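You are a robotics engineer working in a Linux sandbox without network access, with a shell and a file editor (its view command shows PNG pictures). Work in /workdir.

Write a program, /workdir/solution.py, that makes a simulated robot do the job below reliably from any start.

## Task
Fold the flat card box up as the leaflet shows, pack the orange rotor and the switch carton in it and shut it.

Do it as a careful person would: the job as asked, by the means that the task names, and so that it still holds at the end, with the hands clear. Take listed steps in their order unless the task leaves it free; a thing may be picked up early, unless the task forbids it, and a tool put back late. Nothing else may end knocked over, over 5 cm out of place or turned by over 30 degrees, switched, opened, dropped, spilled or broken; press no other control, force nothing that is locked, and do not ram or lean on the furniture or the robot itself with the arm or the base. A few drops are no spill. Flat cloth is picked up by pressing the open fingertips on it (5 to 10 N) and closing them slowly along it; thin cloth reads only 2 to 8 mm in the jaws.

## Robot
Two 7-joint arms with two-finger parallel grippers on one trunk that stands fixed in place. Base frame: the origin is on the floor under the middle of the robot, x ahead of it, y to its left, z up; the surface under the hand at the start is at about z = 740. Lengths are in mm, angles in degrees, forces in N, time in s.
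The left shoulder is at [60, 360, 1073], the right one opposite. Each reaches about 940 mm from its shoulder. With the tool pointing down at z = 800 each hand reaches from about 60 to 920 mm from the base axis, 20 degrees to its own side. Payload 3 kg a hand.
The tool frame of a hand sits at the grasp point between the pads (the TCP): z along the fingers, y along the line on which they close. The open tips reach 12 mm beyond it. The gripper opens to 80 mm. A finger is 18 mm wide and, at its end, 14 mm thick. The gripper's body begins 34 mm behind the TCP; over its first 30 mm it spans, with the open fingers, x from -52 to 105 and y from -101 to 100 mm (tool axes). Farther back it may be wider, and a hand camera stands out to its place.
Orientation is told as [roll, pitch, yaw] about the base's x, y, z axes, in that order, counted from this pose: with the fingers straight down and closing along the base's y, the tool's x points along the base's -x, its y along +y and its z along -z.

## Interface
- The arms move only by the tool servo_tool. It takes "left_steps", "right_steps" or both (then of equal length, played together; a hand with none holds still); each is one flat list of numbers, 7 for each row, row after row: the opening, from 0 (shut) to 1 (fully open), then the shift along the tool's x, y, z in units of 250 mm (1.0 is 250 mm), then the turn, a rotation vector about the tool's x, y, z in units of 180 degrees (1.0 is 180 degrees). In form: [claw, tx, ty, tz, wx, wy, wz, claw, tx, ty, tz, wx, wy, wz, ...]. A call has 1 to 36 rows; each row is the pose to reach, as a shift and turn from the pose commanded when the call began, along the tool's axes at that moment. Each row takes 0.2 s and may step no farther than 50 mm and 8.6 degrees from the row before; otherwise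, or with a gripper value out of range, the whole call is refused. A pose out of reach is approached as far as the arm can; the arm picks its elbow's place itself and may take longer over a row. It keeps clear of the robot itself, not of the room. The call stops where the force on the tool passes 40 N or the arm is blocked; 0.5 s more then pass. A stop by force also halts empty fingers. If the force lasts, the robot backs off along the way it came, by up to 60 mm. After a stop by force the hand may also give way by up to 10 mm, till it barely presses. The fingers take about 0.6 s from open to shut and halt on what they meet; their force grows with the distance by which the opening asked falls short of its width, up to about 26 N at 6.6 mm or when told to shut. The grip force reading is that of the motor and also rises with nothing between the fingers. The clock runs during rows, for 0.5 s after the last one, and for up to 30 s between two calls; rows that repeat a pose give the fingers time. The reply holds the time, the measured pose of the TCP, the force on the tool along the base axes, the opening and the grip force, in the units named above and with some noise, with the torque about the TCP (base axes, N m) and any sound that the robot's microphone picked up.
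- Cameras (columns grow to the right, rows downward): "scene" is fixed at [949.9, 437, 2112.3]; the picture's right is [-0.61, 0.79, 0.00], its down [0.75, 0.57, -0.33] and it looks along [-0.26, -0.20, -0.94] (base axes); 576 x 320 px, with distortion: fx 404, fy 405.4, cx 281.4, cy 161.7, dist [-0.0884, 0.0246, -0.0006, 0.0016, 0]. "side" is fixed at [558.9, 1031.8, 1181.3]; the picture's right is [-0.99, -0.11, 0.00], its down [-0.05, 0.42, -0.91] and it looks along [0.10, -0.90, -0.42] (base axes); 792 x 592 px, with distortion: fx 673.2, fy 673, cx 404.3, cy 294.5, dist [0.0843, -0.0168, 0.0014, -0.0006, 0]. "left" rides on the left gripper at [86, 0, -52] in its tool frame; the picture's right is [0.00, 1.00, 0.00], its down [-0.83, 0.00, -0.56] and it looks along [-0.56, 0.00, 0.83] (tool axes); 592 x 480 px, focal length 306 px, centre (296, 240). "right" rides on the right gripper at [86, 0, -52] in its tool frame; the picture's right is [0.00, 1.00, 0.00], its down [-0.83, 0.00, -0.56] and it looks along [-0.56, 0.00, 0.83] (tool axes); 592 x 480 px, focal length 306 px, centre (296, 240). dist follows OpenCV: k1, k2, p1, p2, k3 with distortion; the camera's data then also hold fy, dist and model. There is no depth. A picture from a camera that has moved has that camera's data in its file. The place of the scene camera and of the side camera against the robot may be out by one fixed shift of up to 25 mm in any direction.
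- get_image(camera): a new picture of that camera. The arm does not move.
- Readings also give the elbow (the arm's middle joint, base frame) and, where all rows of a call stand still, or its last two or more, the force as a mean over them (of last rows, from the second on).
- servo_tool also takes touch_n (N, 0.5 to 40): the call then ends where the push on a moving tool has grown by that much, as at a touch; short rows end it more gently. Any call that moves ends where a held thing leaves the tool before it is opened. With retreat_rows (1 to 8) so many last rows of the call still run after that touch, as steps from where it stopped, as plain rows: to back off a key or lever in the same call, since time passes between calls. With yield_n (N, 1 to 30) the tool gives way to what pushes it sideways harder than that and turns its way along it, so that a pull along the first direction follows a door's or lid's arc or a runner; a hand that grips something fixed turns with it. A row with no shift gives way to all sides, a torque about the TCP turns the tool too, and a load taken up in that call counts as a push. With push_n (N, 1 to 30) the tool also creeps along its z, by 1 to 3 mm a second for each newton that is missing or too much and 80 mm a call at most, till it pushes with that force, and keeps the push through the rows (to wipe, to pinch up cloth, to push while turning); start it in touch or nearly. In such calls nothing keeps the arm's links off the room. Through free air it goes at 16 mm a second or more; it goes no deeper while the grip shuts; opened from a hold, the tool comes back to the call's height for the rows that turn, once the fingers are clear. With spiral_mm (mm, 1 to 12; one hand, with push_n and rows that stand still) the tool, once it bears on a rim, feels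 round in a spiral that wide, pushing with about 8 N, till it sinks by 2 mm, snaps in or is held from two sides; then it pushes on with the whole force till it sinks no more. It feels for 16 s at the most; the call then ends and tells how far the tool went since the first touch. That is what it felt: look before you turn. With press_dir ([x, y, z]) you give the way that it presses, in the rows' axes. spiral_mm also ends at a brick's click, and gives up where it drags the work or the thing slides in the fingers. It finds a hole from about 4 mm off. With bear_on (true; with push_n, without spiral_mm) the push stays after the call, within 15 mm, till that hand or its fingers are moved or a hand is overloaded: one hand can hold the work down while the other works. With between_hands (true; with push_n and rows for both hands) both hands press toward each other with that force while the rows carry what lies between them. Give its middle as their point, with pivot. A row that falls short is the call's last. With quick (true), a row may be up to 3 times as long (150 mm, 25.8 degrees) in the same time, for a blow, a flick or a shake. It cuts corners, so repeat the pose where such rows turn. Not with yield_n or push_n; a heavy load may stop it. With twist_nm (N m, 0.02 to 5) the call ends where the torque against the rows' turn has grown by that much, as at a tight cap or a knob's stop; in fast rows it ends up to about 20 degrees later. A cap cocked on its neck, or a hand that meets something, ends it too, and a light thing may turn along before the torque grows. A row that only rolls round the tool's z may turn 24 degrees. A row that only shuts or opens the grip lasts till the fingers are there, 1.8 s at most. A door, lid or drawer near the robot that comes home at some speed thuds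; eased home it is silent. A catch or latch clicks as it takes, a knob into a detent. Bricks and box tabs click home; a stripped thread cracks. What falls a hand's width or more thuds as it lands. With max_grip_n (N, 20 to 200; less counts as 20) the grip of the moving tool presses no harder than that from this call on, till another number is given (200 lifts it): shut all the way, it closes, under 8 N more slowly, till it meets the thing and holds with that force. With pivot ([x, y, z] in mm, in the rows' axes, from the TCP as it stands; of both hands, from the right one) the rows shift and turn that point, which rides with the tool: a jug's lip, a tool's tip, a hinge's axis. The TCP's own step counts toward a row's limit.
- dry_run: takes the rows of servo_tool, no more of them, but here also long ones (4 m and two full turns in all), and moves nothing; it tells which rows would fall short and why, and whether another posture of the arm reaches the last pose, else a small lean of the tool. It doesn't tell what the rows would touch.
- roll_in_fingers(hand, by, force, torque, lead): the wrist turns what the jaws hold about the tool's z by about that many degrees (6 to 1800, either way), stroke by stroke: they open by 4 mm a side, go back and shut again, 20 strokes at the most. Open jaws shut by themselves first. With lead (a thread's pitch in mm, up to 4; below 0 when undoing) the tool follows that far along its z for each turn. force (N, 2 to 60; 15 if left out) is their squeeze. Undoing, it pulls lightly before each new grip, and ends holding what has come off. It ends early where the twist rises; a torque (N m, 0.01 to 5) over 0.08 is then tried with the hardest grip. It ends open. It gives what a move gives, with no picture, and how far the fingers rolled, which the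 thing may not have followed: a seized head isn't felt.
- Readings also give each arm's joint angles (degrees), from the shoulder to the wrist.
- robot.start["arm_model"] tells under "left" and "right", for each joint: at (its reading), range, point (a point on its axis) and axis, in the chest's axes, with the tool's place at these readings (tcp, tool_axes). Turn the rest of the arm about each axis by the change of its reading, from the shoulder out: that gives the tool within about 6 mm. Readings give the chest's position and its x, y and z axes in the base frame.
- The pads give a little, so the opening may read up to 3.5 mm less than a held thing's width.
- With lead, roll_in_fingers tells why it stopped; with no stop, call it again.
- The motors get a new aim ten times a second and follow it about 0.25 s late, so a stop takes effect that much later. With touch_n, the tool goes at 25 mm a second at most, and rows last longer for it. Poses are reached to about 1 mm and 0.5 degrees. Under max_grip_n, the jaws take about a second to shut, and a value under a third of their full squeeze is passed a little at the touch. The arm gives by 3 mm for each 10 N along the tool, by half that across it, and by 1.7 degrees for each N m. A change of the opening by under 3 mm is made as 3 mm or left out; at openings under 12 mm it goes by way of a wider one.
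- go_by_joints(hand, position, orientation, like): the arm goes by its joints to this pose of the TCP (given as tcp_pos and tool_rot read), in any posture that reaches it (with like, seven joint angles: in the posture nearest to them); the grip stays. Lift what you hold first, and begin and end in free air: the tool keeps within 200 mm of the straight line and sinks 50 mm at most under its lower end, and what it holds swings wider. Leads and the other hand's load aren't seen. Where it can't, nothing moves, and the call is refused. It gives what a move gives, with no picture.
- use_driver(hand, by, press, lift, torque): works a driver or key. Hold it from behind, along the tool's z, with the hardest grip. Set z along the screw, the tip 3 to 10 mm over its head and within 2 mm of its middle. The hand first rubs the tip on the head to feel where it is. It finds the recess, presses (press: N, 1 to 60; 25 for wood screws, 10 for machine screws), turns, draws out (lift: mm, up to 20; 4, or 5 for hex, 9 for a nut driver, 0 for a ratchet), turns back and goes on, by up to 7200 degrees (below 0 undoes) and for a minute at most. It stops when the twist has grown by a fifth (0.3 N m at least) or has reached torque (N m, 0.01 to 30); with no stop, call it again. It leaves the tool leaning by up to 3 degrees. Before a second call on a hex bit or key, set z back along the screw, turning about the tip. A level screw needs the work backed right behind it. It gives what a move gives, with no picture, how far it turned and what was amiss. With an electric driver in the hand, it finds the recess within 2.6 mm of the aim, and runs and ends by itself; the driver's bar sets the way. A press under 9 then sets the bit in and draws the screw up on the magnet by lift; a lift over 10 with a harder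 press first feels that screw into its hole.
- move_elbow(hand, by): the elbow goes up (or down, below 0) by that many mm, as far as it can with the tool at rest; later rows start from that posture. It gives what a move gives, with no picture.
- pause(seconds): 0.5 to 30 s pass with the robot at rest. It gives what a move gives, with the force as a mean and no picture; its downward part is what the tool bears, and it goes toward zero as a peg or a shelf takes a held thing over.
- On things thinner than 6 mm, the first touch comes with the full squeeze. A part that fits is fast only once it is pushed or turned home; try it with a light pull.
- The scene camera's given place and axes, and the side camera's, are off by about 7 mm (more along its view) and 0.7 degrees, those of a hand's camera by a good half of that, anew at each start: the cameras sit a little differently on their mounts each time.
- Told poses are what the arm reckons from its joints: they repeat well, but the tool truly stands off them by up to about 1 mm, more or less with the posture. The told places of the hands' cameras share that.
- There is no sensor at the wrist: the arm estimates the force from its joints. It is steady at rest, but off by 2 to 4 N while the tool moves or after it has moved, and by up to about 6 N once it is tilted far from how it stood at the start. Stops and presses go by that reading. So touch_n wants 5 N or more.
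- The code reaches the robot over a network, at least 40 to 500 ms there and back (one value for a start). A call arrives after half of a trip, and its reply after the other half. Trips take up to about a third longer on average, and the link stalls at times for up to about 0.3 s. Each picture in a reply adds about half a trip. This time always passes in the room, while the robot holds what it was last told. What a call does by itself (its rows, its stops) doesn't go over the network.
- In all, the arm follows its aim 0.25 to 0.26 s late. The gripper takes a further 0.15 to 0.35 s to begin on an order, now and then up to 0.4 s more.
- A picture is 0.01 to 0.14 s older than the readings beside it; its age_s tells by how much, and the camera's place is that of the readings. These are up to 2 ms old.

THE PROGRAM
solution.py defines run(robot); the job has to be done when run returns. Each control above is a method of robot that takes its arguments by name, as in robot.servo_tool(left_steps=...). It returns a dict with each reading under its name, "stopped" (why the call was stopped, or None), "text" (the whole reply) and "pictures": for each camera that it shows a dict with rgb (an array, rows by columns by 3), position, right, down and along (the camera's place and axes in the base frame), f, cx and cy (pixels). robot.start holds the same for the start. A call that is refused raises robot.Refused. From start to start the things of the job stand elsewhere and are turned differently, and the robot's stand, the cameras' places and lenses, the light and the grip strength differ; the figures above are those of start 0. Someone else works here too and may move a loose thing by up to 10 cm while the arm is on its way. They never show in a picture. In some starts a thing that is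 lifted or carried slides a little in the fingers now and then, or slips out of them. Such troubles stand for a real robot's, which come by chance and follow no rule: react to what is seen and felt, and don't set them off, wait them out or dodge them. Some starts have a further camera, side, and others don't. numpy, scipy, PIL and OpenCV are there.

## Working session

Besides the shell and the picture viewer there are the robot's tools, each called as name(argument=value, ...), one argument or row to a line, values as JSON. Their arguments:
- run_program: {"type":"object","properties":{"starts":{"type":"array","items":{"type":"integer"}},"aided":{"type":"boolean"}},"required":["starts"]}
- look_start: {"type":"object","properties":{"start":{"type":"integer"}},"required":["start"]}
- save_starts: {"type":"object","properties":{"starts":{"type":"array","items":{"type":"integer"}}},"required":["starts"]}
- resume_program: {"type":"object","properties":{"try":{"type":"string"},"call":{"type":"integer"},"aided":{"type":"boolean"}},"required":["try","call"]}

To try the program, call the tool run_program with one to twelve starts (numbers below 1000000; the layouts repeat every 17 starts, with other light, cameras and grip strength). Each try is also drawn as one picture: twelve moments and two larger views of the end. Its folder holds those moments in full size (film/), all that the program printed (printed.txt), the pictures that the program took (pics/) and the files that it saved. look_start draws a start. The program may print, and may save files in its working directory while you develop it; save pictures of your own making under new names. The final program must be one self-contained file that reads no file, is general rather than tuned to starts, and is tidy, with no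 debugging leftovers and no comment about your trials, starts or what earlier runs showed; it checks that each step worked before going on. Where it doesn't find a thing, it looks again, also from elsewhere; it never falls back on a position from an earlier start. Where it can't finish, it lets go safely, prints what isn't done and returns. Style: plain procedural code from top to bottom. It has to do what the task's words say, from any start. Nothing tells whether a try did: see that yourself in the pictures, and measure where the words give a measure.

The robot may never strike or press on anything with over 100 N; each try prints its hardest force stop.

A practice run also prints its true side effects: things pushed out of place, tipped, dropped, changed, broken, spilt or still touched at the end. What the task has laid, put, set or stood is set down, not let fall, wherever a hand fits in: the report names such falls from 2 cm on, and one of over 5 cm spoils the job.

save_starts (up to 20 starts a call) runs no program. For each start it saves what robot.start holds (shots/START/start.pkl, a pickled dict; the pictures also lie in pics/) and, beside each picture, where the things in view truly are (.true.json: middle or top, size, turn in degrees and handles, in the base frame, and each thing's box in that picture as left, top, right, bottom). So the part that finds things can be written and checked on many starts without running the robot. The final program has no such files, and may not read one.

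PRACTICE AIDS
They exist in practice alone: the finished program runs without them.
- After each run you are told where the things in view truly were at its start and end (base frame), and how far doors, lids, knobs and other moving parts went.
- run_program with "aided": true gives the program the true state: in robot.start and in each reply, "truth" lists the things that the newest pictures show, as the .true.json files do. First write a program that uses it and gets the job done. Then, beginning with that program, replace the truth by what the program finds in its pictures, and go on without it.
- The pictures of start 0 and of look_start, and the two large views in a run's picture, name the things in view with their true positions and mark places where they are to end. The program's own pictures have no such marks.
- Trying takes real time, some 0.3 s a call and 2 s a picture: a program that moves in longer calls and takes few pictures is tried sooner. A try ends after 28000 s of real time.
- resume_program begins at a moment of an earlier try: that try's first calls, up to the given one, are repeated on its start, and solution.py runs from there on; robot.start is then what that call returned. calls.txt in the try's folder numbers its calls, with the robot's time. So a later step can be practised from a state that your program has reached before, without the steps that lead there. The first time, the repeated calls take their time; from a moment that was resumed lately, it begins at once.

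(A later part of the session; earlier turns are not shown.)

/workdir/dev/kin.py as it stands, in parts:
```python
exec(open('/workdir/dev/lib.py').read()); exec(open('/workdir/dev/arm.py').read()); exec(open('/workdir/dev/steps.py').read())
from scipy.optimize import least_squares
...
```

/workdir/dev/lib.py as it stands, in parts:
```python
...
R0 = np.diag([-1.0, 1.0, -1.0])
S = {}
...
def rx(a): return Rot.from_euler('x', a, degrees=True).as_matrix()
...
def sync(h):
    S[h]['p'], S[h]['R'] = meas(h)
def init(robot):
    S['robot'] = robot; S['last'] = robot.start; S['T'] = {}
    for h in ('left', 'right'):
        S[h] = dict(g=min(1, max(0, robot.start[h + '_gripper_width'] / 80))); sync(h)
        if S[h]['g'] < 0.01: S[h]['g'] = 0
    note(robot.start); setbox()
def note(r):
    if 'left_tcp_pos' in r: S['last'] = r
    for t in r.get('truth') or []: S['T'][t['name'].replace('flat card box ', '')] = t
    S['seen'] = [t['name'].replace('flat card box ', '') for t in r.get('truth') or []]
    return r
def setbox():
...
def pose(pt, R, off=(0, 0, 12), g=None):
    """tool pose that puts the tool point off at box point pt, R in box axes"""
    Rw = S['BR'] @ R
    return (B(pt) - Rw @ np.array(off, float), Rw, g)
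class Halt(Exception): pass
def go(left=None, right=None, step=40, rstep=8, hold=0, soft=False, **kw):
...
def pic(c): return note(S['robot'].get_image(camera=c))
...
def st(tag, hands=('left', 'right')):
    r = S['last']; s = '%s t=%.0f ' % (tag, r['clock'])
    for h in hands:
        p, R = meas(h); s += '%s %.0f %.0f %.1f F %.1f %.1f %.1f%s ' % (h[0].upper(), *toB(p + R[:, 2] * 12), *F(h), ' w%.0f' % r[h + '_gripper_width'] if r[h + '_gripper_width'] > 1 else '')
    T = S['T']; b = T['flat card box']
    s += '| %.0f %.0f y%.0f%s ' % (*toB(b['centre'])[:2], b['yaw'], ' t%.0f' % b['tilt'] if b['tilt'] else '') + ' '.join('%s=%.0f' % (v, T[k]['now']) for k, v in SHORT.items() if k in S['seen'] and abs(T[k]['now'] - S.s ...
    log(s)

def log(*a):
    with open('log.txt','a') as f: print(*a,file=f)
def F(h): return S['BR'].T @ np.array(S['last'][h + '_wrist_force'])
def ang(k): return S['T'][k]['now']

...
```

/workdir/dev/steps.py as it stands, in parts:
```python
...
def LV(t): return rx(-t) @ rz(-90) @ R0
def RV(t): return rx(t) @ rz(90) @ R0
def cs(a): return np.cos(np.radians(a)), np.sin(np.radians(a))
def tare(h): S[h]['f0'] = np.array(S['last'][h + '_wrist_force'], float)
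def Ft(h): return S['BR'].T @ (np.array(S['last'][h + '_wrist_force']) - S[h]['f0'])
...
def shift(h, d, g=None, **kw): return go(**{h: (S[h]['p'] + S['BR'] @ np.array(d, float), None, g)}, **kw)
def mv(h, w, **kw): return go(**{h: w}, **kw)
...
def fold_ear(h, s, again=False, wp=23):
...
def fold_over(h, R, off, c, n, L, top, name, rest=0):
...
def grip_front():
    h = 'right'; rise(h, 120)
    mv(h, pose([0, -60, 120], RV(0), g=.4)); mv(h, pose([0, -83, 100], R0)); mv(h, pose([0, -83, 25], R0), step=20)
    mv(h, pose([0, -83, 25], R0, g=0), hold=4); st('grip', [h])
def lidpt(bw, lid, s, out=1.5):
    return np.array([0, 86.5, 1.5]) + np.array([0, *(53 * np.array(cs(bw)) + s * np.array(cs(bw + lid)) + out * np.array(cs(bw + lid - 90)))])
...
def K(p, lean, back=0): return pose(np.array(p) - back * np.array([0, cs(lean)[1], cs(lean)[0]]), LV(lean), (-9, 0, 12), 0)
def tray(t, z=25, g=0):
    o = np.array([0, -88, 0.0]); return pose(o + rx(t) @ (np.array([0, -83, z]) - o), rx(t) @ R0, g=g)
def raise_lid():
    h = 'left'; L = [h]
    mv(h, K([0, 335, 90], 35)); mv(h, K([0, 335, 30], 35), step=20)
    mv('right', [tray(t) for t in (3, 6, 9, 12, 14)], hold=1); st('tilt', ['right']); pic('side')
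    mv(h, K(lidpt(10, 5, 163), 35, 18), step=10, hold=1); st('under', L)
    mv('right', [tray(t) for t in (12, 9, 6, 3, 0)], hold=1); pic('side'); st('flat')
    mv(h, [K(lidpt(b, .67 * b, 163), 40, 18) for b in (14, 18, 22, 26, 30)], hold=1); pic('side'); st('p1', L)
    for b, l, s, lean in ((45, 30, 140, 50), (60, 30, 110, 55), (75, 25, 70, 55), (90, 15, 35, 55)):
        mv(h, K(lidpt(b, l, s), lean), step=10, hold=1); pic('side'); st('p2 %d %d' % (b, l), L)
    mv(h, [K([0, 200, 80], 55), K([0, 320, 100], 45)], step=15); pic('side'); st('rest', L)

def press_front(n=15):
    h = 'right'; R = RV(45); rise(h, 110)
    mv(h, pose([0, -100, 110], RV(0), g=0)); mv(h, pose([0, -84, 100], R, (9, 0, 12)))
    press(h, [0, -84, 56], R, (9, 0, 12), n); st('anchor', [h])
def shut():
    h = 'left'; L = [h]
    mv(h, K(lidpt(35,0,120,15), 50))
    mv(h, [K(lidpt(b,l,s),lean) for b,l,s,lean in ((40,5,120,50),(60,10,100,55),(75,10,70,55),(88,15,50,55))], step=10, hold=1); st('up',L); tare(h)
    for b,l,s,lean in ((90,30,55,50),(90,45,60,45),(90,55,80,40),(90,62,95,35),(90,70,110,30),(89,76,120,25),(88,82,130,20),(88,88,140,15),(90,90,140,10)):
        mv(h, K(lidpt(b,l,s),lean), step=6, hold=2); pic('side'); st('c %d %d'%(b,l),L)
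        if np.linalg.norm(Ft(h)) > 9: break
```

View /workdir/dev/m.png

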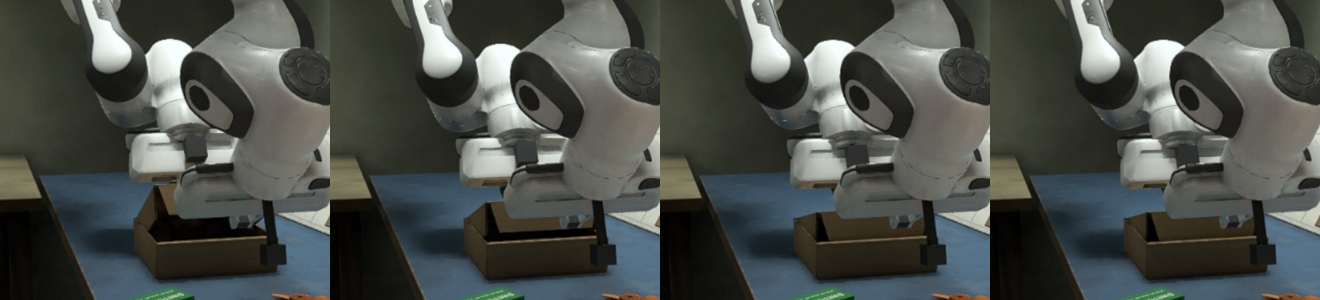

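```bash
cd /workdir; dev/mk <<'E'
def run(robot):
    init(robot); h='left'; L=[h]
    try:
        pic('scene'); setbox()
        shift('right',[0,0,9], step=2, hold=2); st('lift'); shift('right',[0,-18,0], step=8); pic('scene'); st('free'); tare(h)
        for b,l,s,lean in ((89,67,95,35),(88,72,95,35)):
            mv(h, K(lidpt(b,l,s),lean), step=3, hold=2); pic('side'); st('c %d %d'%(b,l),L)
        N=lambda v: pose([0,v,72],RV(45),(-9,0,12))
        mv('right',[N(-86),N(-72)],step=3,hold=2); pic('side'); st('nudge')
        for b,l,v in ((88,76,-73),(88,79,-76),(88,81,-84)):
            go(left=K(lidpt(b,l,95),35), right=N(v), step=2, hold=2); pic('side'); st('n %d %d'%(b,l))
        shift('right',[0,-80,20])
        for b,l,s,lean in ((89,84,95,30),(90,87,95,25),(90,89,95,20),(90,91,95,20),(90,93,95,20)):
            mv(h, K(lidpt(b,l,s),lean), step=2, hold=2); pic('side'); st('c %d %d'%(b,l),L)
            if np.linalg.norm(Ft(h)) > 18: break
        shift(h,[0,0,15],step=2,hold=4); pic('side'); st('rel')
    except Halt as e: log('halt', e); pic('side')
E
```

```text
(no output)
```

resume_program(
  try="044_start1",
  call=331,
  aided=true,
)

```text
start 1: the program ran to its end; ended at 696 s after 16 calls; force stops 1, the hardest at 44 N; side effects: spares lid is still touched; picture: runs/047_start1/film.png
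truly, at the start (base frame, mm): flat card box middle [599.0, 76.0, 741.0], turned 0.0 degrees; orange rotor middle [602.0, -228.0, 749.0], turned -91.0 degrees; flat card box inside top [599.0, 77.0, 743.0], turned 0.0 degrees; switch carton middle [424.0, -190.0, 749.0], turned -151.0 degrees; flat card box left side middle [481.0, 76.0, 741.0], turned to 0.0 degrees (shut 90.0, open 0.0); flat card box inner wall middle [598.0, -97.0, 741.0], turned to -0.0 degrees (shut 90.0, open 0.0); flat card box left back ear middle [482.0, 189.0, 741.0], turned to 0.0 degrees (shut 90.0, open 0.0); flat card box back wall middle [600.0, 189.0, 741.0], turned to -0.0 degrees (shut 90.0, open 0.0); flat card box wall top middle [599.0, -68.0, 741.0], turned to -0.0 degrees (shut 90.0, open 0.0); flat card box left front ear middle [481.0, -36.0, 741.0], turned to -0.0 degrees (shut 90.0, open 0.0); flat card box front wall middle [599.0, -38.0, 741.0], turned to -0.0 degrees (shut 90.0, open 0.0); flat card box left lid wing middle [493.0, 301.0, 741.0], turned to 0.0 degrees (shut 90.0, open 0.0); flat card box right side middle [717.0, 75.0, 741.0], turned to 0.0 degrees (shut 90.0, open 0.0); flat card box lid middle [600.0, 297.0, 741.0], turned to 0.0 degrees (shut 90.0, open 0.0); flat card box right back ear middle [718.0, 188.0, 741.0], turned to 0.0 degrees (shut 90.0, open 0.0); flat card box right front ear middle [717.0, -38.0, 741.0], turned to -0.0 degrees (shut 90.0, open 0.0)
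truly, at the end (base frame, mm): flat card box middle [545.0, 80.0, 741.0], turned 0.0 degrees; orange rotor middle [602.0, -228.0, 749.0], turned -91.0 degrees; switch carton middle [424.0, -190.0, 749.0], turned -151.0 degrees; flat card box lid middle [545.0, 88.0, 816.0], turned to 74.2 degrees (shut 90.0, open 0.0); flat card box wall top middle [545.0, -3.0, 794.0], turned to 92.5 degrees (shut 90.0, open 0.0); flat card box lid flap middle [545.0, 6.0, 816.0], turned to 95.1 degrees (shut 90.0, open 0.0); flat card box front wall middle [545.0, -7.0, 768.0], turned to 89.5 degrees (shut 90.0, open 0.0); flat card box right lid wing middle [631.0, 80.0, 797.0], turned to 90.8 degrees (shut 90.0, open 0.0); flat card box left lid wing middle [458.0, 78.0, 797.0], turned to 91.1 degrees (shut 90.0, open 0.0); flat card box back wall middle [544.0, 167.0, 768.0], turned to 90.4 degrees (shut 90.0, open 0.0); flat card box right side middle [636.0, 81.0, 768.0], turned to 90.8 degrees (shut 90.0, open 0.0); flat card box left side middle [454.0, 80.0, 768.0], turned to 91.0 degrees (shut 90.0, open 0.0); flat card box left back ear middle [482.0, 162.0, 767.0], turned to 92.7 degrees (shut 90.0, open 0.0); leaflet middle [882.0, 253.0, 873.0], turned -81.0 degrees
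truly, parts that move: flat card box left side turns from 90 (shut) to 0 (open) degrees: 0 at the start, 0 to 91 on the way, 91 at the end; flat card box inner wall turns from 90 (shut) to 0 (open) degrees: -0 at the start, -0 to -0 on the way, -0 at the end; flat card box left back ear turns from 90 (shut) to 0 (open) degrees: 0 at the start, 0 to 93.3 on the way, 92.7 at the end; flat card box back wall turns from 90 (shut) to 0 (open) degrees: -0 at the start, -0 to 90.6 on the way, 90.4 at the end; flat card box wall top turns from 90 (shut) to 0 (open) degrees: -0 at the start, -0 to 92.5 on the way, 92.5 at the end; flat card box left front ear turns from 90 (shut) to 0 (open) degrees: -0 at the start, -0 to -0 on the way, -0 at the end; flat card box front wall turns from 90 (shut) to 0 (open) degrees: -0 at the start, -0 to 90.4 on the way, 89.5 at the end; flat card box left lid wing turns from 90 (shut) to 0 (open) degrees: 0 at the start, 0 to 91.1 on the way, 91.1 at the end
```

```bash
cd /workdir; dev/L | cut -c1-160; dev/sides 4
```

```text
/workdir/runs/047_start1
lift t=676 L -0 11 95.7 F 0.6 4.1 -0.4 R -2 -78 63.4 F 1.8 -2.2 1.5 | -0 0 y1 Ls=91 Rs=91 LB=93 RB=93 fw=90 wt=89 bw=90 lid=62 flap=95 Lw=91 Rw=91
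free t=678 L -0 11 95.7 F 0.6 4.3 -0.4 R -2 -96 63.1 F 1.6 -1.7 1.2 | -0 0 y1 
c 89 67 t=680 L 0 9 88.7 F -1.6 3.2 -0.1 | -0 0 y1 lid=68
c 88 72 t=683 L 0 7 82.9 F -1.6 2.9 1.5 | -0 0 y1 lid=73
nudge t=687 L 0 7 82.9 F -1.6 4.3 0.9 R -1 -80 58.7 F 2.5 -3.3 3.7 | -0 4 y1 fw=90 flap=98
n 88 76 t=690 L 0 7 82.4 F -6.5 9.3 17.3 R -1 -80 58.3 F 2.8 -2.4 3.8 | -0 5 y1 fw=90 flap=96
n 88 79 t=692 L 0 7 82.1 F -7.8 11.8 31.4 R -1 -83 58.4 F 2.2 -1.0 1.4 | 1 4 y1 
 >> stopped in row 5 (left hand): the force on the tool passed its limit at 44 N 
HALT t=695 L 1 6 82.4 F -1.2 4.8 6.1 R -2 -89 58.7 F 2.9 -1.1 0.8 | 2 3 y0 wt=92 lid=74 flap=95
halt stopped in row 5 (left hand): the force on the tool passed its limit at 44 N (the readings are from after the stop); the commanded pose is now the measured
```

View /workdir/dev/m.png

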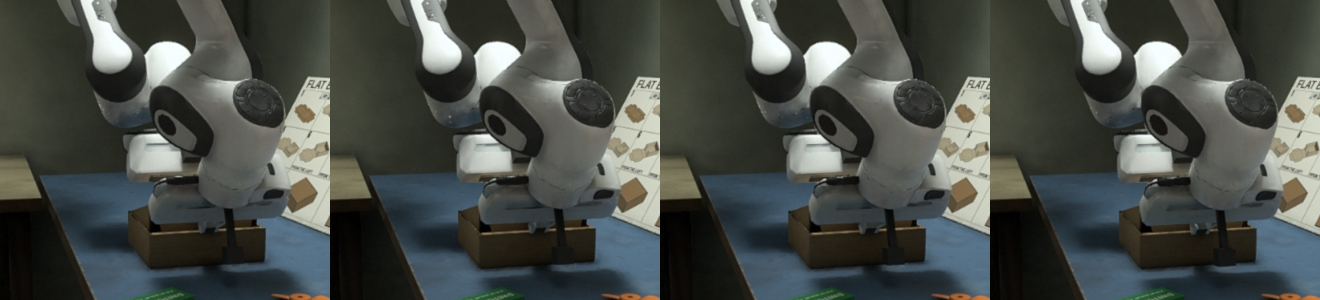

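```bash
cd /workdir; dev/mk <<'E'
def run(robot):
    init(robot); h='left'; L=[h]
    try:
        pic('scene'); setbox()
        shift('right',[0,0,12], step=2, hold=3); sync('right'); shift('right',[0,-18,0], step=8); tare(h)
        for b,l,s,lean in ((89,67,95,35),(88,72,95,35)):
            mv(h, K(lidpt(b,l,s),lean), step=3, hold=2); pic('side'); st('c %d %d'%(b,l),L)
        N=lambda v: pose([0,v,73],RV(45),(-9,0,12))
        mv('right',[N(-86),N(-70)],step=3,hold=2); pic('side'); st('nudge')
        for b,l,v in ((88,76,-71),(88,79,-74),(88,81,-84)):
            go(left=K(lidpt(b,l,95),35), right=N(v), step=2, hold=2); pic('side'); st('n %d %d'%(b,l))
            if np.linalg.norm(Ft(h)) > 12: raise Halt('f')
        shift('right',[0,-80,20])
        for b,l,s,lean in ((89,84,95,30),(90,87,95,25),(90,89,95,20),(90,91,95,20),(90,93,95,20)):
            mv(h, K(lidpt(b,l,s),lean), step=2, hold=2); pic('side'); st('c %d %d'%(b,l),L)
            if np.linalg.norm(Ft(h)) > 18: break
        shift(h,[0,0,15],step=2,hold=4); pic('side'); st('rel')
    except Halt as e: log('halt', e); pic('side')
E
```

```text
(no output)
```

resume_program(
  try="044_start1",
  call=331,
  aided=true,
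)

```text
start 1: the program ran to its end; ended at 715 s after 28 calls; force stops 0; side effects: spares lid is still touched; picture: runs/048_start1/film.png
truly, at the start (base frame, mm): flat card box middle [599.0, 76.0, 741.0], turned 0.0 degrees; orange rotor middle [602.0, -228.0, 749.0], turned -91.0 degrees; flat card box inside top [599.0, 77.0, 743.0], turned 0.0 degrees; switch carton middle [424.0, -190.0, 749.0], turned -151.0 degrees; flat card box left side middle [481.0, 76.0, 741.0], turned to 0.0 degrees (shut 90.0, open 0.0); flat card box inner wall middle [598.0, -97.0, 741.0], turned to -0.0 degrees (shut 90.0, open 0.0); flat card box left back ear middle [482.0, 189.0, 741.0], turned to 0.0 degrees (shut 90.0, open 0.0); flat card box back wall middle [600.0, 189.0, 741.0], turned to -0.0 degrees (shut 90.0, open 0.0); flat card box wall top middle [599.0, -68.0, 741.0], turned to -0.0 degrees (shut 90.0, open 0.0); flat card box left front ear middle [481.0, -36.0, 741.0], turned to -0.0 degrees (shut 90.0, open 0.0); flat card box front wall middle [599.0, -38.0, 741.0], turned to -0.0 degrees (shut 90.0, open 0.0); flat card box left lid wing middle [493.0, 301.0, 741.0], turned to 0.0 degrees (shut 90.0, open 0.0); flat card box right side middle [717.0, 75.0, 741.0], turned to 0.0 degrees (shut 90.0, open 0.0); flat card box lid middle [600.0, 297.0, 741.0], turned to 0.0 degrees (shut 90.0, open 0.0); flat card box right back ear middle [718.0, 188.0, 741.0], turned to 0.0 degrees (shut 90.0, open 0.0); flat card box right front ear middle [717.0, -38.0, 741.0], turned to -0.0 degrees (shut 90.0, open 0.0)
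truly, at the end (base frame, mm): flat card box middle [544.0, 73.0, 741.0], turned 0.0 degrees; orange rotor middle [602.0, -228.0, 749.0], turned -91.0 degrees; switch carton middle [424.0, -190.0, 749.0], turned -151.0 degrees; flat card box lid middle [544.0, 80.0, 797.0], turned to 89.3 degrees (shut 90.0, open 0.0); flat card box lid flap middle [544.0, -1.0, 778.0], turned to 93.6 degrees (shut 90.0, open 0.0); flat card box back wall middle [543.0, 161.0, 768.0], turned to 88.7 degrees (shut 90.0, open 0.0); flat card box wall top middle [544.0, -10.0, 795.0], turned to 89.1 degrees (shut 90.0, open 0.0); flat card box left lid wing middle [457.0, 75.0, 777.0], turned to 91.1 degrees (shut 90.0, open 0.0); flat card box right lid wing middle [630.0, 76.0, 777.0], turned to 90.8 degrees (shut 90.0, open 0.0); flat card box inner wall middle [544.0, -6.0, 769.0], turned to 90.2 degrees (shut 90.0, open 0.0); flat card box left side middle [453.0, 73.0, 768.0], turned to 91.0 degrees (shut 90.0, open 0.0); flat card box right side middle [635.0, 74.0, 768.0], turned to 90.8 degrees (shut 90.0, open 0.0); flat card box front wall middle [544.0, -13.0, 768.0], turned to 89.5 degrees (shut 90.0, open 0.0); leaflet middle [882.0, 253.0, 873.0], turned -81.0 degrees
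truly, parts that move: flat card box left side turns from 90 (shut) to 0 (open) degrees: 0 at the start, 0 to 91 on the way, 91 at the end; flat card box inner wall turns from 90 (shut) to 0 (open) degrees: -0 at the start, -0 to 90.2 on the way, 90.2 at the end; flat card box left back ear turns from 90 (shut) to 0 (open) degrees: 0 at the start, 0 to 92.7 on the way, 92.7 at the end; flat card box back wall turns from 90 (shut) to 0 (open) degrees: -0 at the start, -0 to 90.5 on the way, 88.7 at the end; flat card box wall top turns from 90 (shut) to 0 (open) degrees: -0 at the start, -0 to 89.1 on the way, 89.1 at the end; flat card box left front ear turns from 90 (shut) to 0 (open) degrees: -0 at the start, -0 to -0 on the way, -0 at the end; flat card box front wall turns from 90 (shut) to 0 (open) degrees: -0 at the start, -0 to 90.3 on the way, 89.5 at the end; flat card box left lid wing turns from 90 (shut) to 0 (open) degrees: 0 at the start, 0 to 91.1 on the way, 91.1 at the end
```

```bash
cd /workdir; dev/L | cut -c1-160
```

```text
/workdir/runs/048_start1
c 89 67 t=680 L 0 9 89.1 F 1.1 4.7 0.7 | -0 0 y1 Ls=91 Rs=91 LB=93 RB=93 fw=90 wt=89 bw=90 lid=68 flap=95 Lw=91 Rw=91
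c 88 72 t=683 L 0 7 83.1 F -0.5 2.9 2.3 | -0 -1 y1 lid=73
nudge t=686 L 0 8 83.1 F -0.5 4.0 2.2 R 0 -77 67.3 F 1.8 -1.9 1.5 | -0 -1 y1 bw=90 flap=108
n 88 76 t=689 L 0 5 77.3 F -1.0 4.5 2.2 R -0 -78 67.3 F 1.8 -2.8 0.9 | -0 0 y1 lid=77 flap=114
n 88 79 t=692 L 0 4 72.3 F -0.9 5.5 2.5 R 0 -81 66.3 F 1.6 -3.8 -0.5 | -0 0 y1 lid=81
n 88 81 t=695 L -0 3 68.3 F -0.3 2.2 0.0 R 1 -91 67.0 F 1.8 -0.9 1.0 | -0 -1 y1 lid=84 flap=95
c 89 84 t=700 L 0 1 62.4 F -0.1 2.7 1.7 | -0 -2 y1 lid=88
c 90 87 t=702 L -0 -0 56.8 F 0.2 3.1 2.3 | -0 -3 y0 lid=92
c 90 89 t=705 L -0 -0 55.9 F -1.3 2.8 9.3 | -0 -3 y0 
c 90 91 t=707 L -0 -1 55.7 F -3.4 3.0 16.9 | -0 -3 y0 
c 90 93 t=710 L -0 -1 55.6 F -5.3 2.0 23.9 | -0 -3 y0 bw=90
rel t=714 L 0 -0 62.1 F -0.8 2.8 -0.9 R 0 -170 87.3 F 2.2 -1.5 2.3 | 1 -4 y0 bw=89 lid=89 flap=94
```

```bash
cd /workdir; tail -1 runs/048_start1/calls.txt; dev/mk <<'E'
def run(robot):
    init(robot); h='left'; L=[h]
    try:
        pic('scene'); setbox()
        for i in range(4): shift(h,[0,0,5],step=2,hold=4); pic('side'); st('rel',L)
        shift(h,[0,60,60]); note(robot.pause(seconds=10)); pic('side'); st('end',L); pic('right')
    except Halt as e: log('halt', e); pic('side')
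E
```

```text
359 714.3 s get_image
```

resume_program(
  try="048_start1",
  call=359,
  aided=true,
)

```text
start 1: the program ran to its end; ended at 742 s after 13 calls; force stops 0; side effects: spares lid is still touched; picture: runs/049_start1/film.png
truly, at the start (base frame, mm): flat card box middle [599.0, 76.0, 741.0], turned 0.0 degrees; orange rotor middle [602.0, -228.0, 749.0], turned -91.0 degrees; flat card box inside top [599.0, 77.0, 743.0], turned 0.0 degrees; switch carton middle [424.0, -190.0, 749.0], turned -151.0 degrees; flat card box left side middle [481.0, 76.0, 741.0], turned to 0.0 degrees (shut 90.0, open 0.0); flat card box inner wall middle [598.0, -97.0, 741.0], turned to -0.0 degrees (shut 90.0, open 0.0); flat card box left back ear middle [482.0, 189.0, 741.0], turned to 0.0 degrees (shut 90.0, open 0.0); flat card box back wall middle [600.0, 189.0, 741.0], turned to -0.0 degrees (shut 90.0, open 0.0); flat card box wall top middle [599.0, -68.0, 741.0], turned to -0.0 degrees (shut 90.0, open 0.0); flat card box left front ear middle [481.0, -36.0, 741.0], turned to -0.0 degrees (shut 90.0, open 0.0); flat card box front wall middle [599.0, -38.0, 741.0], turned to -0.0 degrees (shut 90.0, open 0.0); flat card box left lid wing middle [493.0, 301.0, 741.0], turned to 0.0 degrees (shut 90.0, open 0.0); flat card box right side middle [717.0, 75.0, 741.0], turned to 0.0 degrees (shut 90.0, open 0.0); flat card box lid middle [600.0, 297.0, 741.0], turned to 0.0 degrees (shut 90.0, open 0.0); flat card box right back ear middle [718.0, 188.0, 741.0], turned to 0.0 degrees (shut 90.0, open 0.0); flat card box right front ear middle [717.0, -38.0, 741.0], turned to -0.0 degrees (shut 90.0, open 0.0)
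truly, at the end (base frame, mm): flat card box middle [544.0, 69.0, 742.0], turned 0.0 degrees; orange rotor middle [602.0, -228.0, 749.0], turned -91.0 degrees; switch carton middle [424.0, -190.0, 749.0], turned -151.0 degrees; flat card box lid middle [543.0, 140.0, 860.0], turned to 56.5 degrees (shut 90.0, open 0.0); flat card box lid flap middle [544.0, 82.0, 919.0], turned to 93.6 degrees (shut 90.0, open 0.0); flat card box wall top middle [544.0, -14.0, 795.0], turned to 89.1 degrees (shut 90.0, open 0.0); flat card box left lid wing middle [457.0, 120.0, 853.0], turned to 91.1 degrees (shut 90.0, open 0.0); flat card box right lid wing middle [630.0, 121.0, 853.0], turned to 90.7 degrees (shut 90.0, open 0.0); flat card box front wall middle [544.0, -18.0, 768.0], turned to 89.5 degrees (shut 90.0, open 0.0); flat card box inner wall middle [544.0, -11.0, 769.0], turned to 90.2 degrees (shut 90.0, open 0.0); flat card box back wall middle [543.0, 168.0, 765.0], turned to 62.6 degrees (shut 90.0, open 0.0); flat card box left back ear middle [481.0, 152.0, 767.0], turned to 89.3 degrees (shut 90.0, open 0.0); flat card box right back ear middle [605.0, 153.0, 768.0], turned to 89.2 degrees (shut 90.0, open 0.0); flat card box left side middle [453.0, 69.0, 768.0], turned to 91.0 degrees (shut 90.0, open 0.0); flat card box right side middle [635.0, 70.0, 768.0], turned to 90.8 degrees (shut 90.0, open 0.0); leaflet middle [882.0, 253.0, 873.0], turned -81.0 degrees
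truly, parts that move: flat card box left side turns from 90 (shut) to 0 (open) degrees: 0 at the start, 0 to 91 on the way, 91 at the end; flat card box inner wall turns from 90 (shut) to 0 (open) degrees: -0 at the start, -0 to 90.2 on the way, 90.2 at the end; flat card box left back ear turns from 90 (shut) to 0 (open) degrees: 0 at the start, 0 to 92.7 on the way, 89.3 at the end; flat card box back wall turns from 90 (shut) to 0 (open) degrees: -0 at the start, -0 to 90.5 on the way, 62.6 at the end; flat card box wall top turns from 90 (shut) to 0 (open) degrees: -0 at the start, -0 to 89.1 on the way, 89.1 at the end; flat card box left front ear turns from 90 (shut) to 0 (open) degrees: -0 at the start, -0 to -0 on the way, -0 at the end; flat card box front wall turns from 90 (shut) to 0 (open) degrees: -0 at the start, -0 to 90.3 on the way, 89.5 at the end; flat card box left lid wing turns from 90 (shut) to 0 (open) degrees: 0 at the start, 0 to 91.1 on the way, 91.1 at the end
```

```bash
cd /workdir; dev/L | cut -c1-160; dev/sides 4
```

```text
/workdir/runs/049_start1
rel t=718 L 0 4 67.2 F -0.5 3.5 -1.1 | 0 -0 y0 Ls=91 Rs=91 LB=93 fw=90 wt=89 iw=90 bw=88 lid=86 flap=94 Lw=91 Rw=91
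rel t=721 L -0 4 72.0 F -0.2 4.2 0.1 | 0 -1 y0 lid=83
rel t=724 L -0 4 77.1 F 1.0 3.0 -0.7 | 0 -2 y0 LB=91 bw=87 lid=80
rel t=727 L -0 4 82.3 F -1.2 1.7 0.8 | 0 -3 y0 LB=90 RB=90 lid=77
end t=740 L -1 63 141.8 F -1.0 2.4 -0.3 | 0 -4 y0 LB=89 RB=89 bw=63 lid=56
```

View /workdir/dev/m.png

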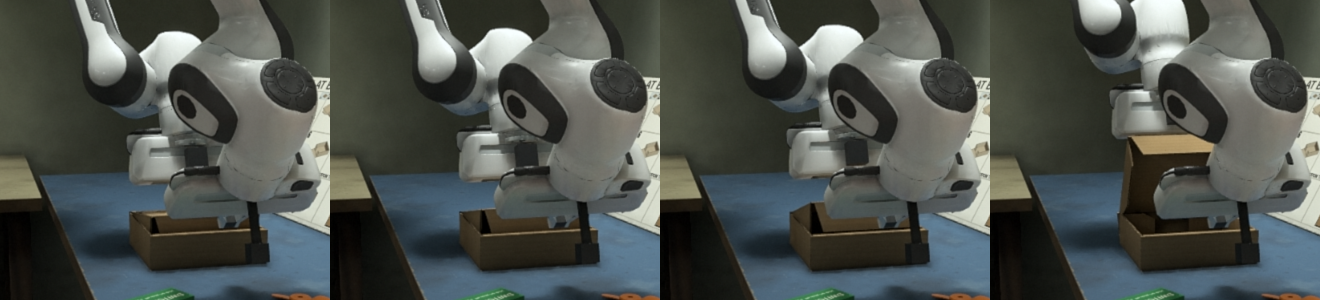

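```bash
cd /workdir; awk '$2>518 && $2<535' runs/043_start1/calls.txt; ls runs/00*/pics | head -40; ls pics | head; ls runs/*/*leaf* runs/*/*.png 2>/dev/null | grep -v film | head
```

```text
250 520.2 s servo_tool
251 522.4 s servo_tool
252 524.2 s servo_tool
253 525.6 s servo_tool
254 529.0 s servo_tool
255 530.1 s servo_tool
256 532.2 s servo_tool
257 534.3 s servo_tool
runs/002_start6/pics:
000_left.json
000_left.png
000_right.json
000_right.png
000_scene.json
000_scene.png
000_side.json
000_side.png
002_left.json
002_left.png
004_left.json
004_left.png
007_left.json
007_left.png
009_left.json
009_left.png
012_left.json
012_left.png
014_left.json
014_left.png
017_left.json
017_left.png

runs/003_start0/pics:
000_left.json
000_left.png
000_right.json
000_right.png
000_scene.json
000_scene.png
000_side.json
000_side.png
003_side.json
003_side.png
006_side.json
006_side.png
010_side.json
010_side.png
013_side.json
```

View /workdir/dev/m0.png

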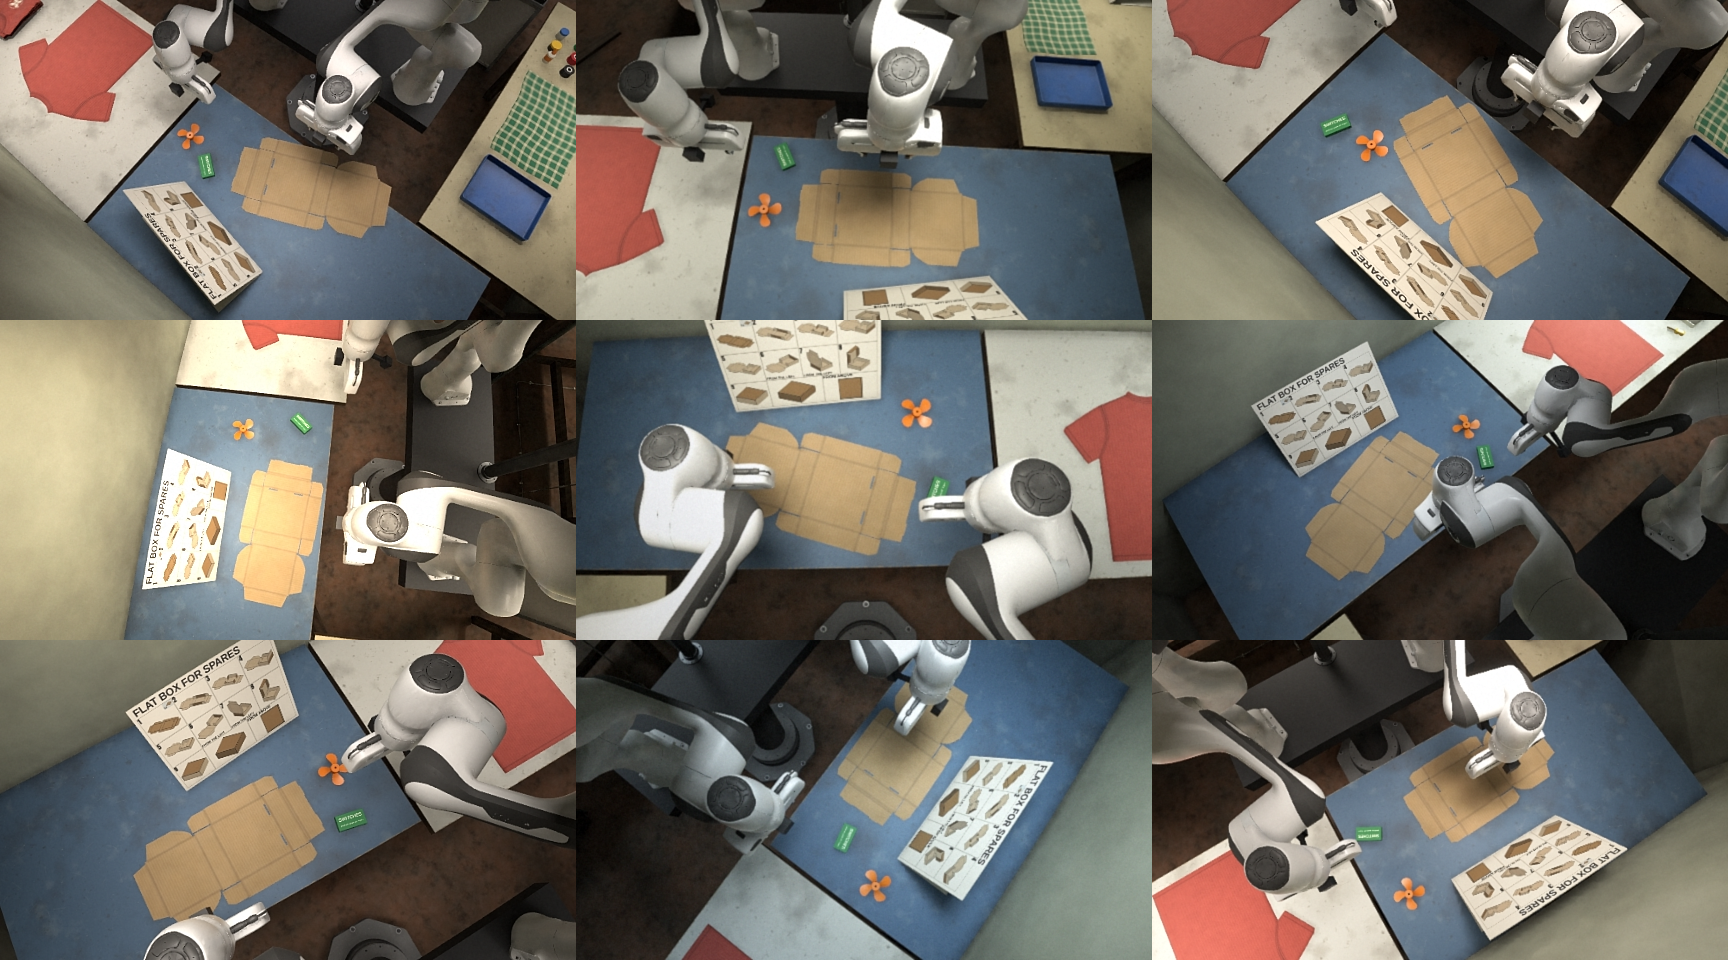

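```bash
cd /workdir; python3 - <<'E'
from PIL import Image
import glob
fs=sorted(glob.glob('runs/002_start6/pics/*_left.png'))[1:]
print(fs)
m=Image.new('RGB',(296*len(fs[:6]),240))
for i,f in enumerate(fs[:6]): m.paste(Image.open(f).resize((296,240)),(296*i,0))
m.save('dev/m.png')
E
```

```text
['runs/002_start6/pics/002_left.png', 'runs/002_start6/pics/004_left.png', 'runs/002_start6/pics/007_left.png', 'runs/002_start6/pics/009_left.png', 'runs/002_start6/pics/012_left.png', 'runs/002_start6/pics/014_left.png', 'runs/002_start6/pics/017_left.png']
```

View /workdir/dev/m.png

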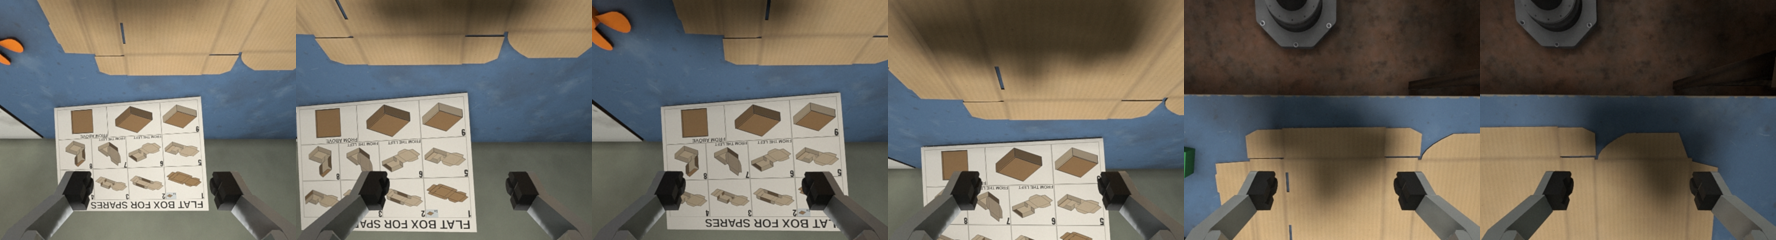

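```bash
cd /workdir; python3 - <<'E'
s=open('dev/steps.py').read()
s=s[:s.index('def shut():')]
s+='''def d2(a): return np.array([0, *cs(a)])
def CL(b, l, s, t, out=1.5): return pose(lidpt(b, l, s, out), rx(-t) @ R0, (0, -54, 12), 1)
def clamp(gam, gap=0):
    t = 188 - gam; s = (80 * cs(t)[0] - 1.5 - gap + 1.5 * cs(gam)[1]) / -cs(gam)[0]
    return pose(lidpt(90, gam - 90, s), rx(-t) @ R0, (0, -40, 12), 1)
def on_flap(gam, f, r, lean=35, out=0):
    p = lidpt(90, gam - 90, 162.9, 0) + r * d2(gam + f) + (1.5 + out + 9 * abs(cs(gam + f - 180 - lean)[1])) * d2(gam + f - 90)
    return pose(p, RV(lean), g=0)
def shut():
    h = 'left'; L = [h]
    mv(h, pose([0, 330, 170], rx(-30) @ R0, g=1)); mv(h, [CL(35, 0, 190, 55, 12), CL(35, 0, 148, 55, 8)], step=15); st('under', L)
    for ww in (((42,2,148,55),(50,5,148,55),(65,10,145,55)), ((80,15,135,55),(88,20,110,55)), ((90,30,90,50),(90,38,86,48)), ((90,44,86,45),)):
        mv(h, [CL(*w) for w in ww], step=8, hold=1); pic('side'); st('up %d %d' % ww[-1][:2], L)
    shift('right', [0, 0, 12], step=2, hold=2); shift('right', [0, -70, 10], step=15)
    mv(h, [clamp(g, 2) for g in (140, 145, 150, 155)], step=4, hold=1); pic('side'); st('clamp')
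def tuck():
    h = 'left'; L = [h]
    mv('right', [pose([0, -150, 150], RV(35), g=0), on_flap(155, 45, 33, 35, 15)], step=20)
    for ff in ((45, 55, 65), (75, 85), (95, 105)):
        mv('right', [on_flap(155, f, 33) for f in ff], step=3, hold=1); pic('side'); st('f%d' % ff[-1])
    for g, f, r in ((159, 106, 33), (163, 105, 31), (166, 103, 25)):
        go(left=clamp(g), right=on_flap(g, f, r), step=2, hold=1); pic('side'); st('g%d' % g)
        if F(h)[2] > 12: raise Halt('f')
    shift('right', [0, -15, 4], step=3); shift('right', [0, -80, 20]); st('out')
    for g in (170, 175, 180, 182):
        mv(h, clamp(g), step=2, hold=1); pic('side'); st('g%d' % g, L)
    shift(h, [0, 8, 15], step=2, hold=4); pic('side'); st('rel', L)
    shift(h, [0, 60, 80]); note(S['robot'].pause(seconds=10)); pic('side'); st('end', L)
'''
open('dev/steps.py','w').write(s)
E
dev/mk <<'E'
def run(robot):
    init(robot); h='right'; R=[h]
    try:
        pic('scene'); setbox()
        fold_over('left', R0, (0, -12, 12), [0, 302.4, 0], V, 45, 90, 'lid flap', rest=35)
        mv('left', pose([0,350,110], LV(10))); shift('right',[0,0,20],step=4,hold=2); sync('right')
        press_front()
        mv('left', pose([0,200,110], LV(0), g=.7))
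        fold_ear('left', 1, True, 11); fold_ear('left', -1, True, 11); mv('left', pose([0,250,110], LV(0), g=0))
        pic('scene'); setbox(); st('ears'); grip_front(); raise_lid()
        mv('right', tray(0,g=.4), step=3, hold=3); press_front(20); shut(); tuck()
    except Halt as e: log('halt', e); pic('side')
E
```

```text
(no output)
```

resume_program(
  try="043_start1",
  call=253,
  aided=true,
)

```text
start 1: the program ran to its end; ended at 733 s after 110 calls; force stops 0; side effects: none; picture: runs/050_start1/film.png
truly, at the start (base frame, mm): flat card box middle [599.0, 76.0, 741.0], turned 0.0 degrees; orange rotor middle [602.0, -228.0, 749.0], turned -91.0 degrees; flat card box inside top [599.0, 77.0, 743.0], turned 0.0 degrees; switch carton middle [424.0, -190.0, 749.0], turned -151.0 degrees; flat card box left side middle [481.0, 76.0, 741.0], turned to 0.0 degrees (shut 90.0, open 0.0); flat card box inner wall middle [598.0, -97.0, 741.0], turned to -0.0 degrees (shut 90.0, open 0.0); flat card box left back ear middle [482.0, 189.0, 741.0], turned to 0.0 degrees (shut 90.0, open 0.0); flat card box back wall middle [600.0, 189.0, 741.0], turned to -0.0 degrees (shut 90.0, open 0.0); flat card box wall top middle [599.0, -68.0, 741.0], turned to -0.0 degrees (shut 90.0, open 0.0); flat card box left front ear middle [481.0, -36.0, 741.0], turned to -0.0 degrees (shut 90.0, open 0.0); flat card box front wall middle [599.0, -38.0, 741.0], turned to -0.0 degrees (shut 90.0, open 0.0); flat card box left lid wing middle [493.0, 301.0, 741.0], turned to 0.0 degrees (shut 90.0, open 0.0); flat card box right side middle [717.0, 75.0, 741.0], turned to 0.0 degrees (shut 90.0, open 0.0); flat card box lid middle [600.0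, 297.0, 741.0], turned to 0.0 degrees (shut 90.0, open 0.0); flat card box right back ear middle [718.0, 188.0, 741.0], turned to 0.0 degrees (shut 90.0, open 0.0); flat card box right front ear middle [717.0, -38.0, 741.0], turned to -0.0 degrees (shut 90.0, open 0.0)
truly, at the end (base frame, mm): flat card box middle [539.0, 77.0, 742.0], turned 1.0 degrees; orange rotor middle [602.0, -228.0, 749.0], turned -91.0 degrees; flat card box inside top [539.0, 79.0, 743.0], turned 1.0 degrees; switch carton middle [424.0, -190.0, 749.0], turned -151.0 degrees; flat card box wall top middle [541.0, -7.0, 795.0], turned to 88.8 degrees (shut 90.0, open 0.0); flat card box front wall middle [541.0, -10.0, 768.0], turned to 89.5 degrees (shut 90.0, open 0.0); flat card box inner wall middle [541.0, -3.0, 769.0], turned to 90.5 degrees (shut 90.0, open 0.0); flat card box right back ear middle [599.0, 160.0, 768.0], turned to 93.7 degrees (shut 90.0, open 0.0); flat card box left back ear middle [475.0, 158.0, 767.0], turned to 92.0 degrees (shut 90.0, open 0.0); flat card box back wall middle [536.0, 190.0, 746.0], turned to 10.1 degrees (shut 90.0, open 0.0); flat card box lid middle [534.0, 297.0, 746.0], turned to -13.3 degrees (shut 90.0, open 0.0); flat card box right lid wing middle [620.0, 304.0, 767.0], turned to 90.8 degrees (shut 90.0, open 0.0); flat card box left lid wing middle [447.0, 300.0, 767.0], turned to 91.1 degrees (shut 90.0, open 0.0); flat card box right side middle [630.0, 79.0, 768.0], turned to 90.3 degrees (shut 90.0, open 0.0); flat card box left side middle [448.0, 75.0, 768.0], turned to 91.2 degrees (shut 90.0, open 0.0); flat card box lid flap middle [531.0, 395.0, 756.0], turned to 42.9 degrees (shut 90.0, open 0.0)
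truly, parts that move: flat card box left side turns from 90 (shut) to 0 (open) degrees: 0 at the start, 0 to 91.3 on the way, 91.2 at the end; flat card box inner wall turns from 90 (shut) to 0 (open) degrees: -0 at the start, -0 to 91.4 on the way, 90.5 at the end; flat card box left back ear turns from 90 (shut) to 0 (open) degrees: 0 at the start, 0 to 167.9 on the way, 92 at the end; flat card box back wall turns from 90 (shut) to 0 (open) degrees: -0 at the start, -13.4 to 28.1 on the way, 10.1 at the end; flat card box wall top turns from 90 (shut) to 0 (open) degrees: -0 at the start, -0 to 89.9 on the way, 88.8 at the end; flat card box left front ear turns from 90 (shut) to 0 (open) degrees: -0 at the start, -0 to -0 on the way, -0 at the end; flat card box front wall turns from 90 (shut) to 0 (open) degrees: -0 at the start, -0 to 90.5 on the way, 89.5 at the end; flat card box left lid wing turns from 90 (shut) to 0 (open) degrees: 0 at the start, 0 to 170.4 on the way, 91.1 at the end
```

```bash
cd /workdir; dev/L | cut -c1-170 | grep -v -E '^ (in|pinch|out) '
```

```text
/workdir/runs/050_start1
 gap 23 body-block
re t=532 L 1 351 21.2 F -1.6 10.9 5.3 | -0 -0 y2 Ls=90 Rs=91 LB=82 RB=81 fw=90 wt=89 iw=90 flap=37 Lw=91 Rw=91
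a45 t=534 L 1 346 27.5 F -1.6 7.9 2.9 | -0 -0 y2 flap=48
 gap -1 body-block
a90 t=536 L 1 319 38.1 F -1.4 11.6 2.4 | -0 -0 y2 flap=87
rel t=540 L 1 345 87.9 F 0.7 1.0 -2.2 | -0 -0 y2 flap=44
anchor t=560 R -0 -77 62.2 F 0.2 -2.1 16.2 | -2 -1 y2 
ears t=594 L -4 250 110.3 F -0.1 2.0 0.9 R 1 -76 62.2 F 0.8 -1.7 16.6 | 0 -0 y1 
grip t=606 R -0 -83 24.8 F 0.2 -0.8 0.0 w9 | -1 -0 y1 iw=91
tilt t=612 R -0 -89 25.1 F 1.7 -0.4 0.5 w10 | -1 -3 y1 t12 bw=-13 lid=-10 flap=36
under t=615 L 3 296 42.2 F -3.4 8.1 30.5 | 0 -7 y1 t13 fw=90 lid=-14 flap=101
flat t=617 L 3 295 42.4 F -2.6 6.5 30.4 R 1 -89 24.9 F 0 -13.3 0.3 w10 | 0 -6 y1 bw=28 lid=-37 flap=98
p1 t=620 L 0 233 132.4 F 0.1 1.6 -1.1 | -1 1 y1 bw=11 lid=-14 flap=55
p2 45 30 t=624 L 1 167 167.4 F 0.3 2.1 -0.2 | -1 1 y1 lid=-14
p2 60 30 t=627 L 1 119 150.2 F -1.2 3.8 -0.5 | -1 1 y1 
p2 75 25 t=630 L 1 94 114.7 F 0.1 3.8 -0.7 | -1 1 y1 
p2 90 15 t=632 L 0 83 81.6 F 0 3.0 -1.1 | -1 1 y1 
rest t=638 L 1 326 94.3 F -0.8 1.1 -1.8 | -1 1 y1 flap=43
anchor t=654 R -0 -77 62.1 F -0.7 -3.0 19.4 | -1 1 y1 wt=89
under t=660 L 1 286 66.2 F -0.2 3.6 -2.2 w80 | -1 1 y1 
up 65 10 t=665 L -0 178 145.4 F -1.4 4.5 -2.1 w80 | -1 1 y1 
up 88 20 t=670 L 0 87 115.9 F -0.5 2.3 -0.7 w80 | -1 1 y1 fw=90
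up 90 38 t=673 L 0 71 83.9 F -1.4 2.5 -0.7 w80 | -1 1 y1 
up 90 44 t=675 L -0 66 79.7 F -1.1 4.1 0.5 w80 | -1 1 y1 
clamp t=682 L 0 56 64.1 F -0.9 2.8 1.0 w80 R -1 -147 75.9 F 2.1 -1.6 0.3 | -1 1 y1 
f65 t=688 L 0 56 64.2 F 0.1 2.4 -0.6 w80 R 1 -87 103.6 F 2.7 -1.3 1.2 | -1 1 y1 
f85 t=691 L 0 56 64.2 F 0.1 2.4 -0.6 w80 R 0 -81 97.3 F 1.8 -1.1 1.6 | -1 1 y1 
f105 t=694 L 0 56 64.2 F 0.1 2.4 -0.6 w80 R -0 -74 92.5 F 1.7 -2.3 1.3 | -1 1 y1 
g159 t=697 L 0 53 63.1 F 0.2 2.2 -0.1 w80 R 1 -76 80.5 F 0.7 -1.5 1.0 | -1 1 y1 
g163 t=700 L 1 51 60.8 F -0.2 3.1 -1.5 w80 R 0 -79 71.2 F 1.4 -1.1 1.1 | -1 1 y1 
g166 t=702 L 1 51 59.9 F -0.7 2.7 0.0 w80 R 0 -80 69.2 F 1.4 -0.9 0.7 | -1 1 y1 
out t=707 L 1 51 59.9 F -1.5 2.5 1.1 w80 R 0 -175 93.4 F 1.2 -0.8 1.7 | -1 1 y1 
g170 t=708 L 0 49 56.9 F -0.3 2.9 1.6 w80 | -1 1 y1 
g175 t=710 L 1 48 54.2 F 0.2 2.6 0.0 w80 | -1 1 y1 
g180 t=713 L 1 47 50.9 F -0.6 2.1 -0.5 w80 | -1 1 y1 
g182 t=715 L 1 48 49.6 F -0.2 2.2 0.3 w80 | -1 1 y1 
rel t=719 L 1 56 64.5 F -0.5 1.9 -0.3 w80 | -1 1 y1 
end t=732 L 0 116 143.9 F -1.2 2.2 2.4 w80 | -1 1 y1 
```

```bash
cd /workdir; awk '$2>603 && $2<610' runs/050_start1/calls.txt; python3 - <<'E'
s=open('dev/steps.py').read()
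a=s.index('def raise_lid():'); b=s.index('def press_front')
s=s[:a]+'''def raise_lid():
    h = 'left'; L = [h]
    tip = lambda b, f: lidpt(b, .6 * b, 162.9, 0) + 45 * d2(1.6 * b + f)
    mv(h, K([0, 350, 90], 26)); mv(h, K([0, 345, 32], 26, 20), step=20)
    mv(h, [K(tip(0, 44), 26, 20), K(tip(2, 50), 28, 20), K(tip(5, 54), 32, 22), K(tip(8, 56), 36, 26)], step=4, hold=1); pic('side'); st('under', L)
    mv(h, [K(lidpt(b, .67 * b, 163), 40, k) for b, k in ((14, 0), (18, 10), (22, 18), (26, 18), (30, 18))], step=8, hold=1); pic('side'); st('p1', L)
    if ang('back wall') < 20: raise Halt('lost lid')
    for b, l, s, lean in ((45, 30, 140, 50), (60, 30, 110, 55), (75, 25, 70, 55), (90, 15, 35, 55)):
        mv(h, K(lidpt(b, l, s), lean), step=10, hold=1); st('p2 %d %d' % (b, l), L)
    mv(h, [K([0, 200, 80], 55), K([0, 320, 100], 45)], step=15); pic('side'); st('rest', L)

'''+s[b:]
s=s.replace("""pic('side'); st('up %d %d' % ww[-1][:2], L)
""","""pic('side'); st('up %d %d' % ww[-1][:2], L)
        if abs(ang('back wall') - ww[-1][0]) > 25: raise Halt('lost lid')
""")
open('dev/steps.py','w').write(s)
E
dev/mk <<'E'
def run(robot):
    init(robot); h='right'; R=[h]
    try:
        pic('scene'); setbox(); raise_lid()
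        mv('right', tray(0,g=.4), step=3, hold=3); press_front(20); shut(); tuck()
    except Halt as e: log('halt', e); pic('side')
E
```

```text
293 603.8 s servo_tool
294 606.2 s servo_tool
295 608.2 s servo_tool
```

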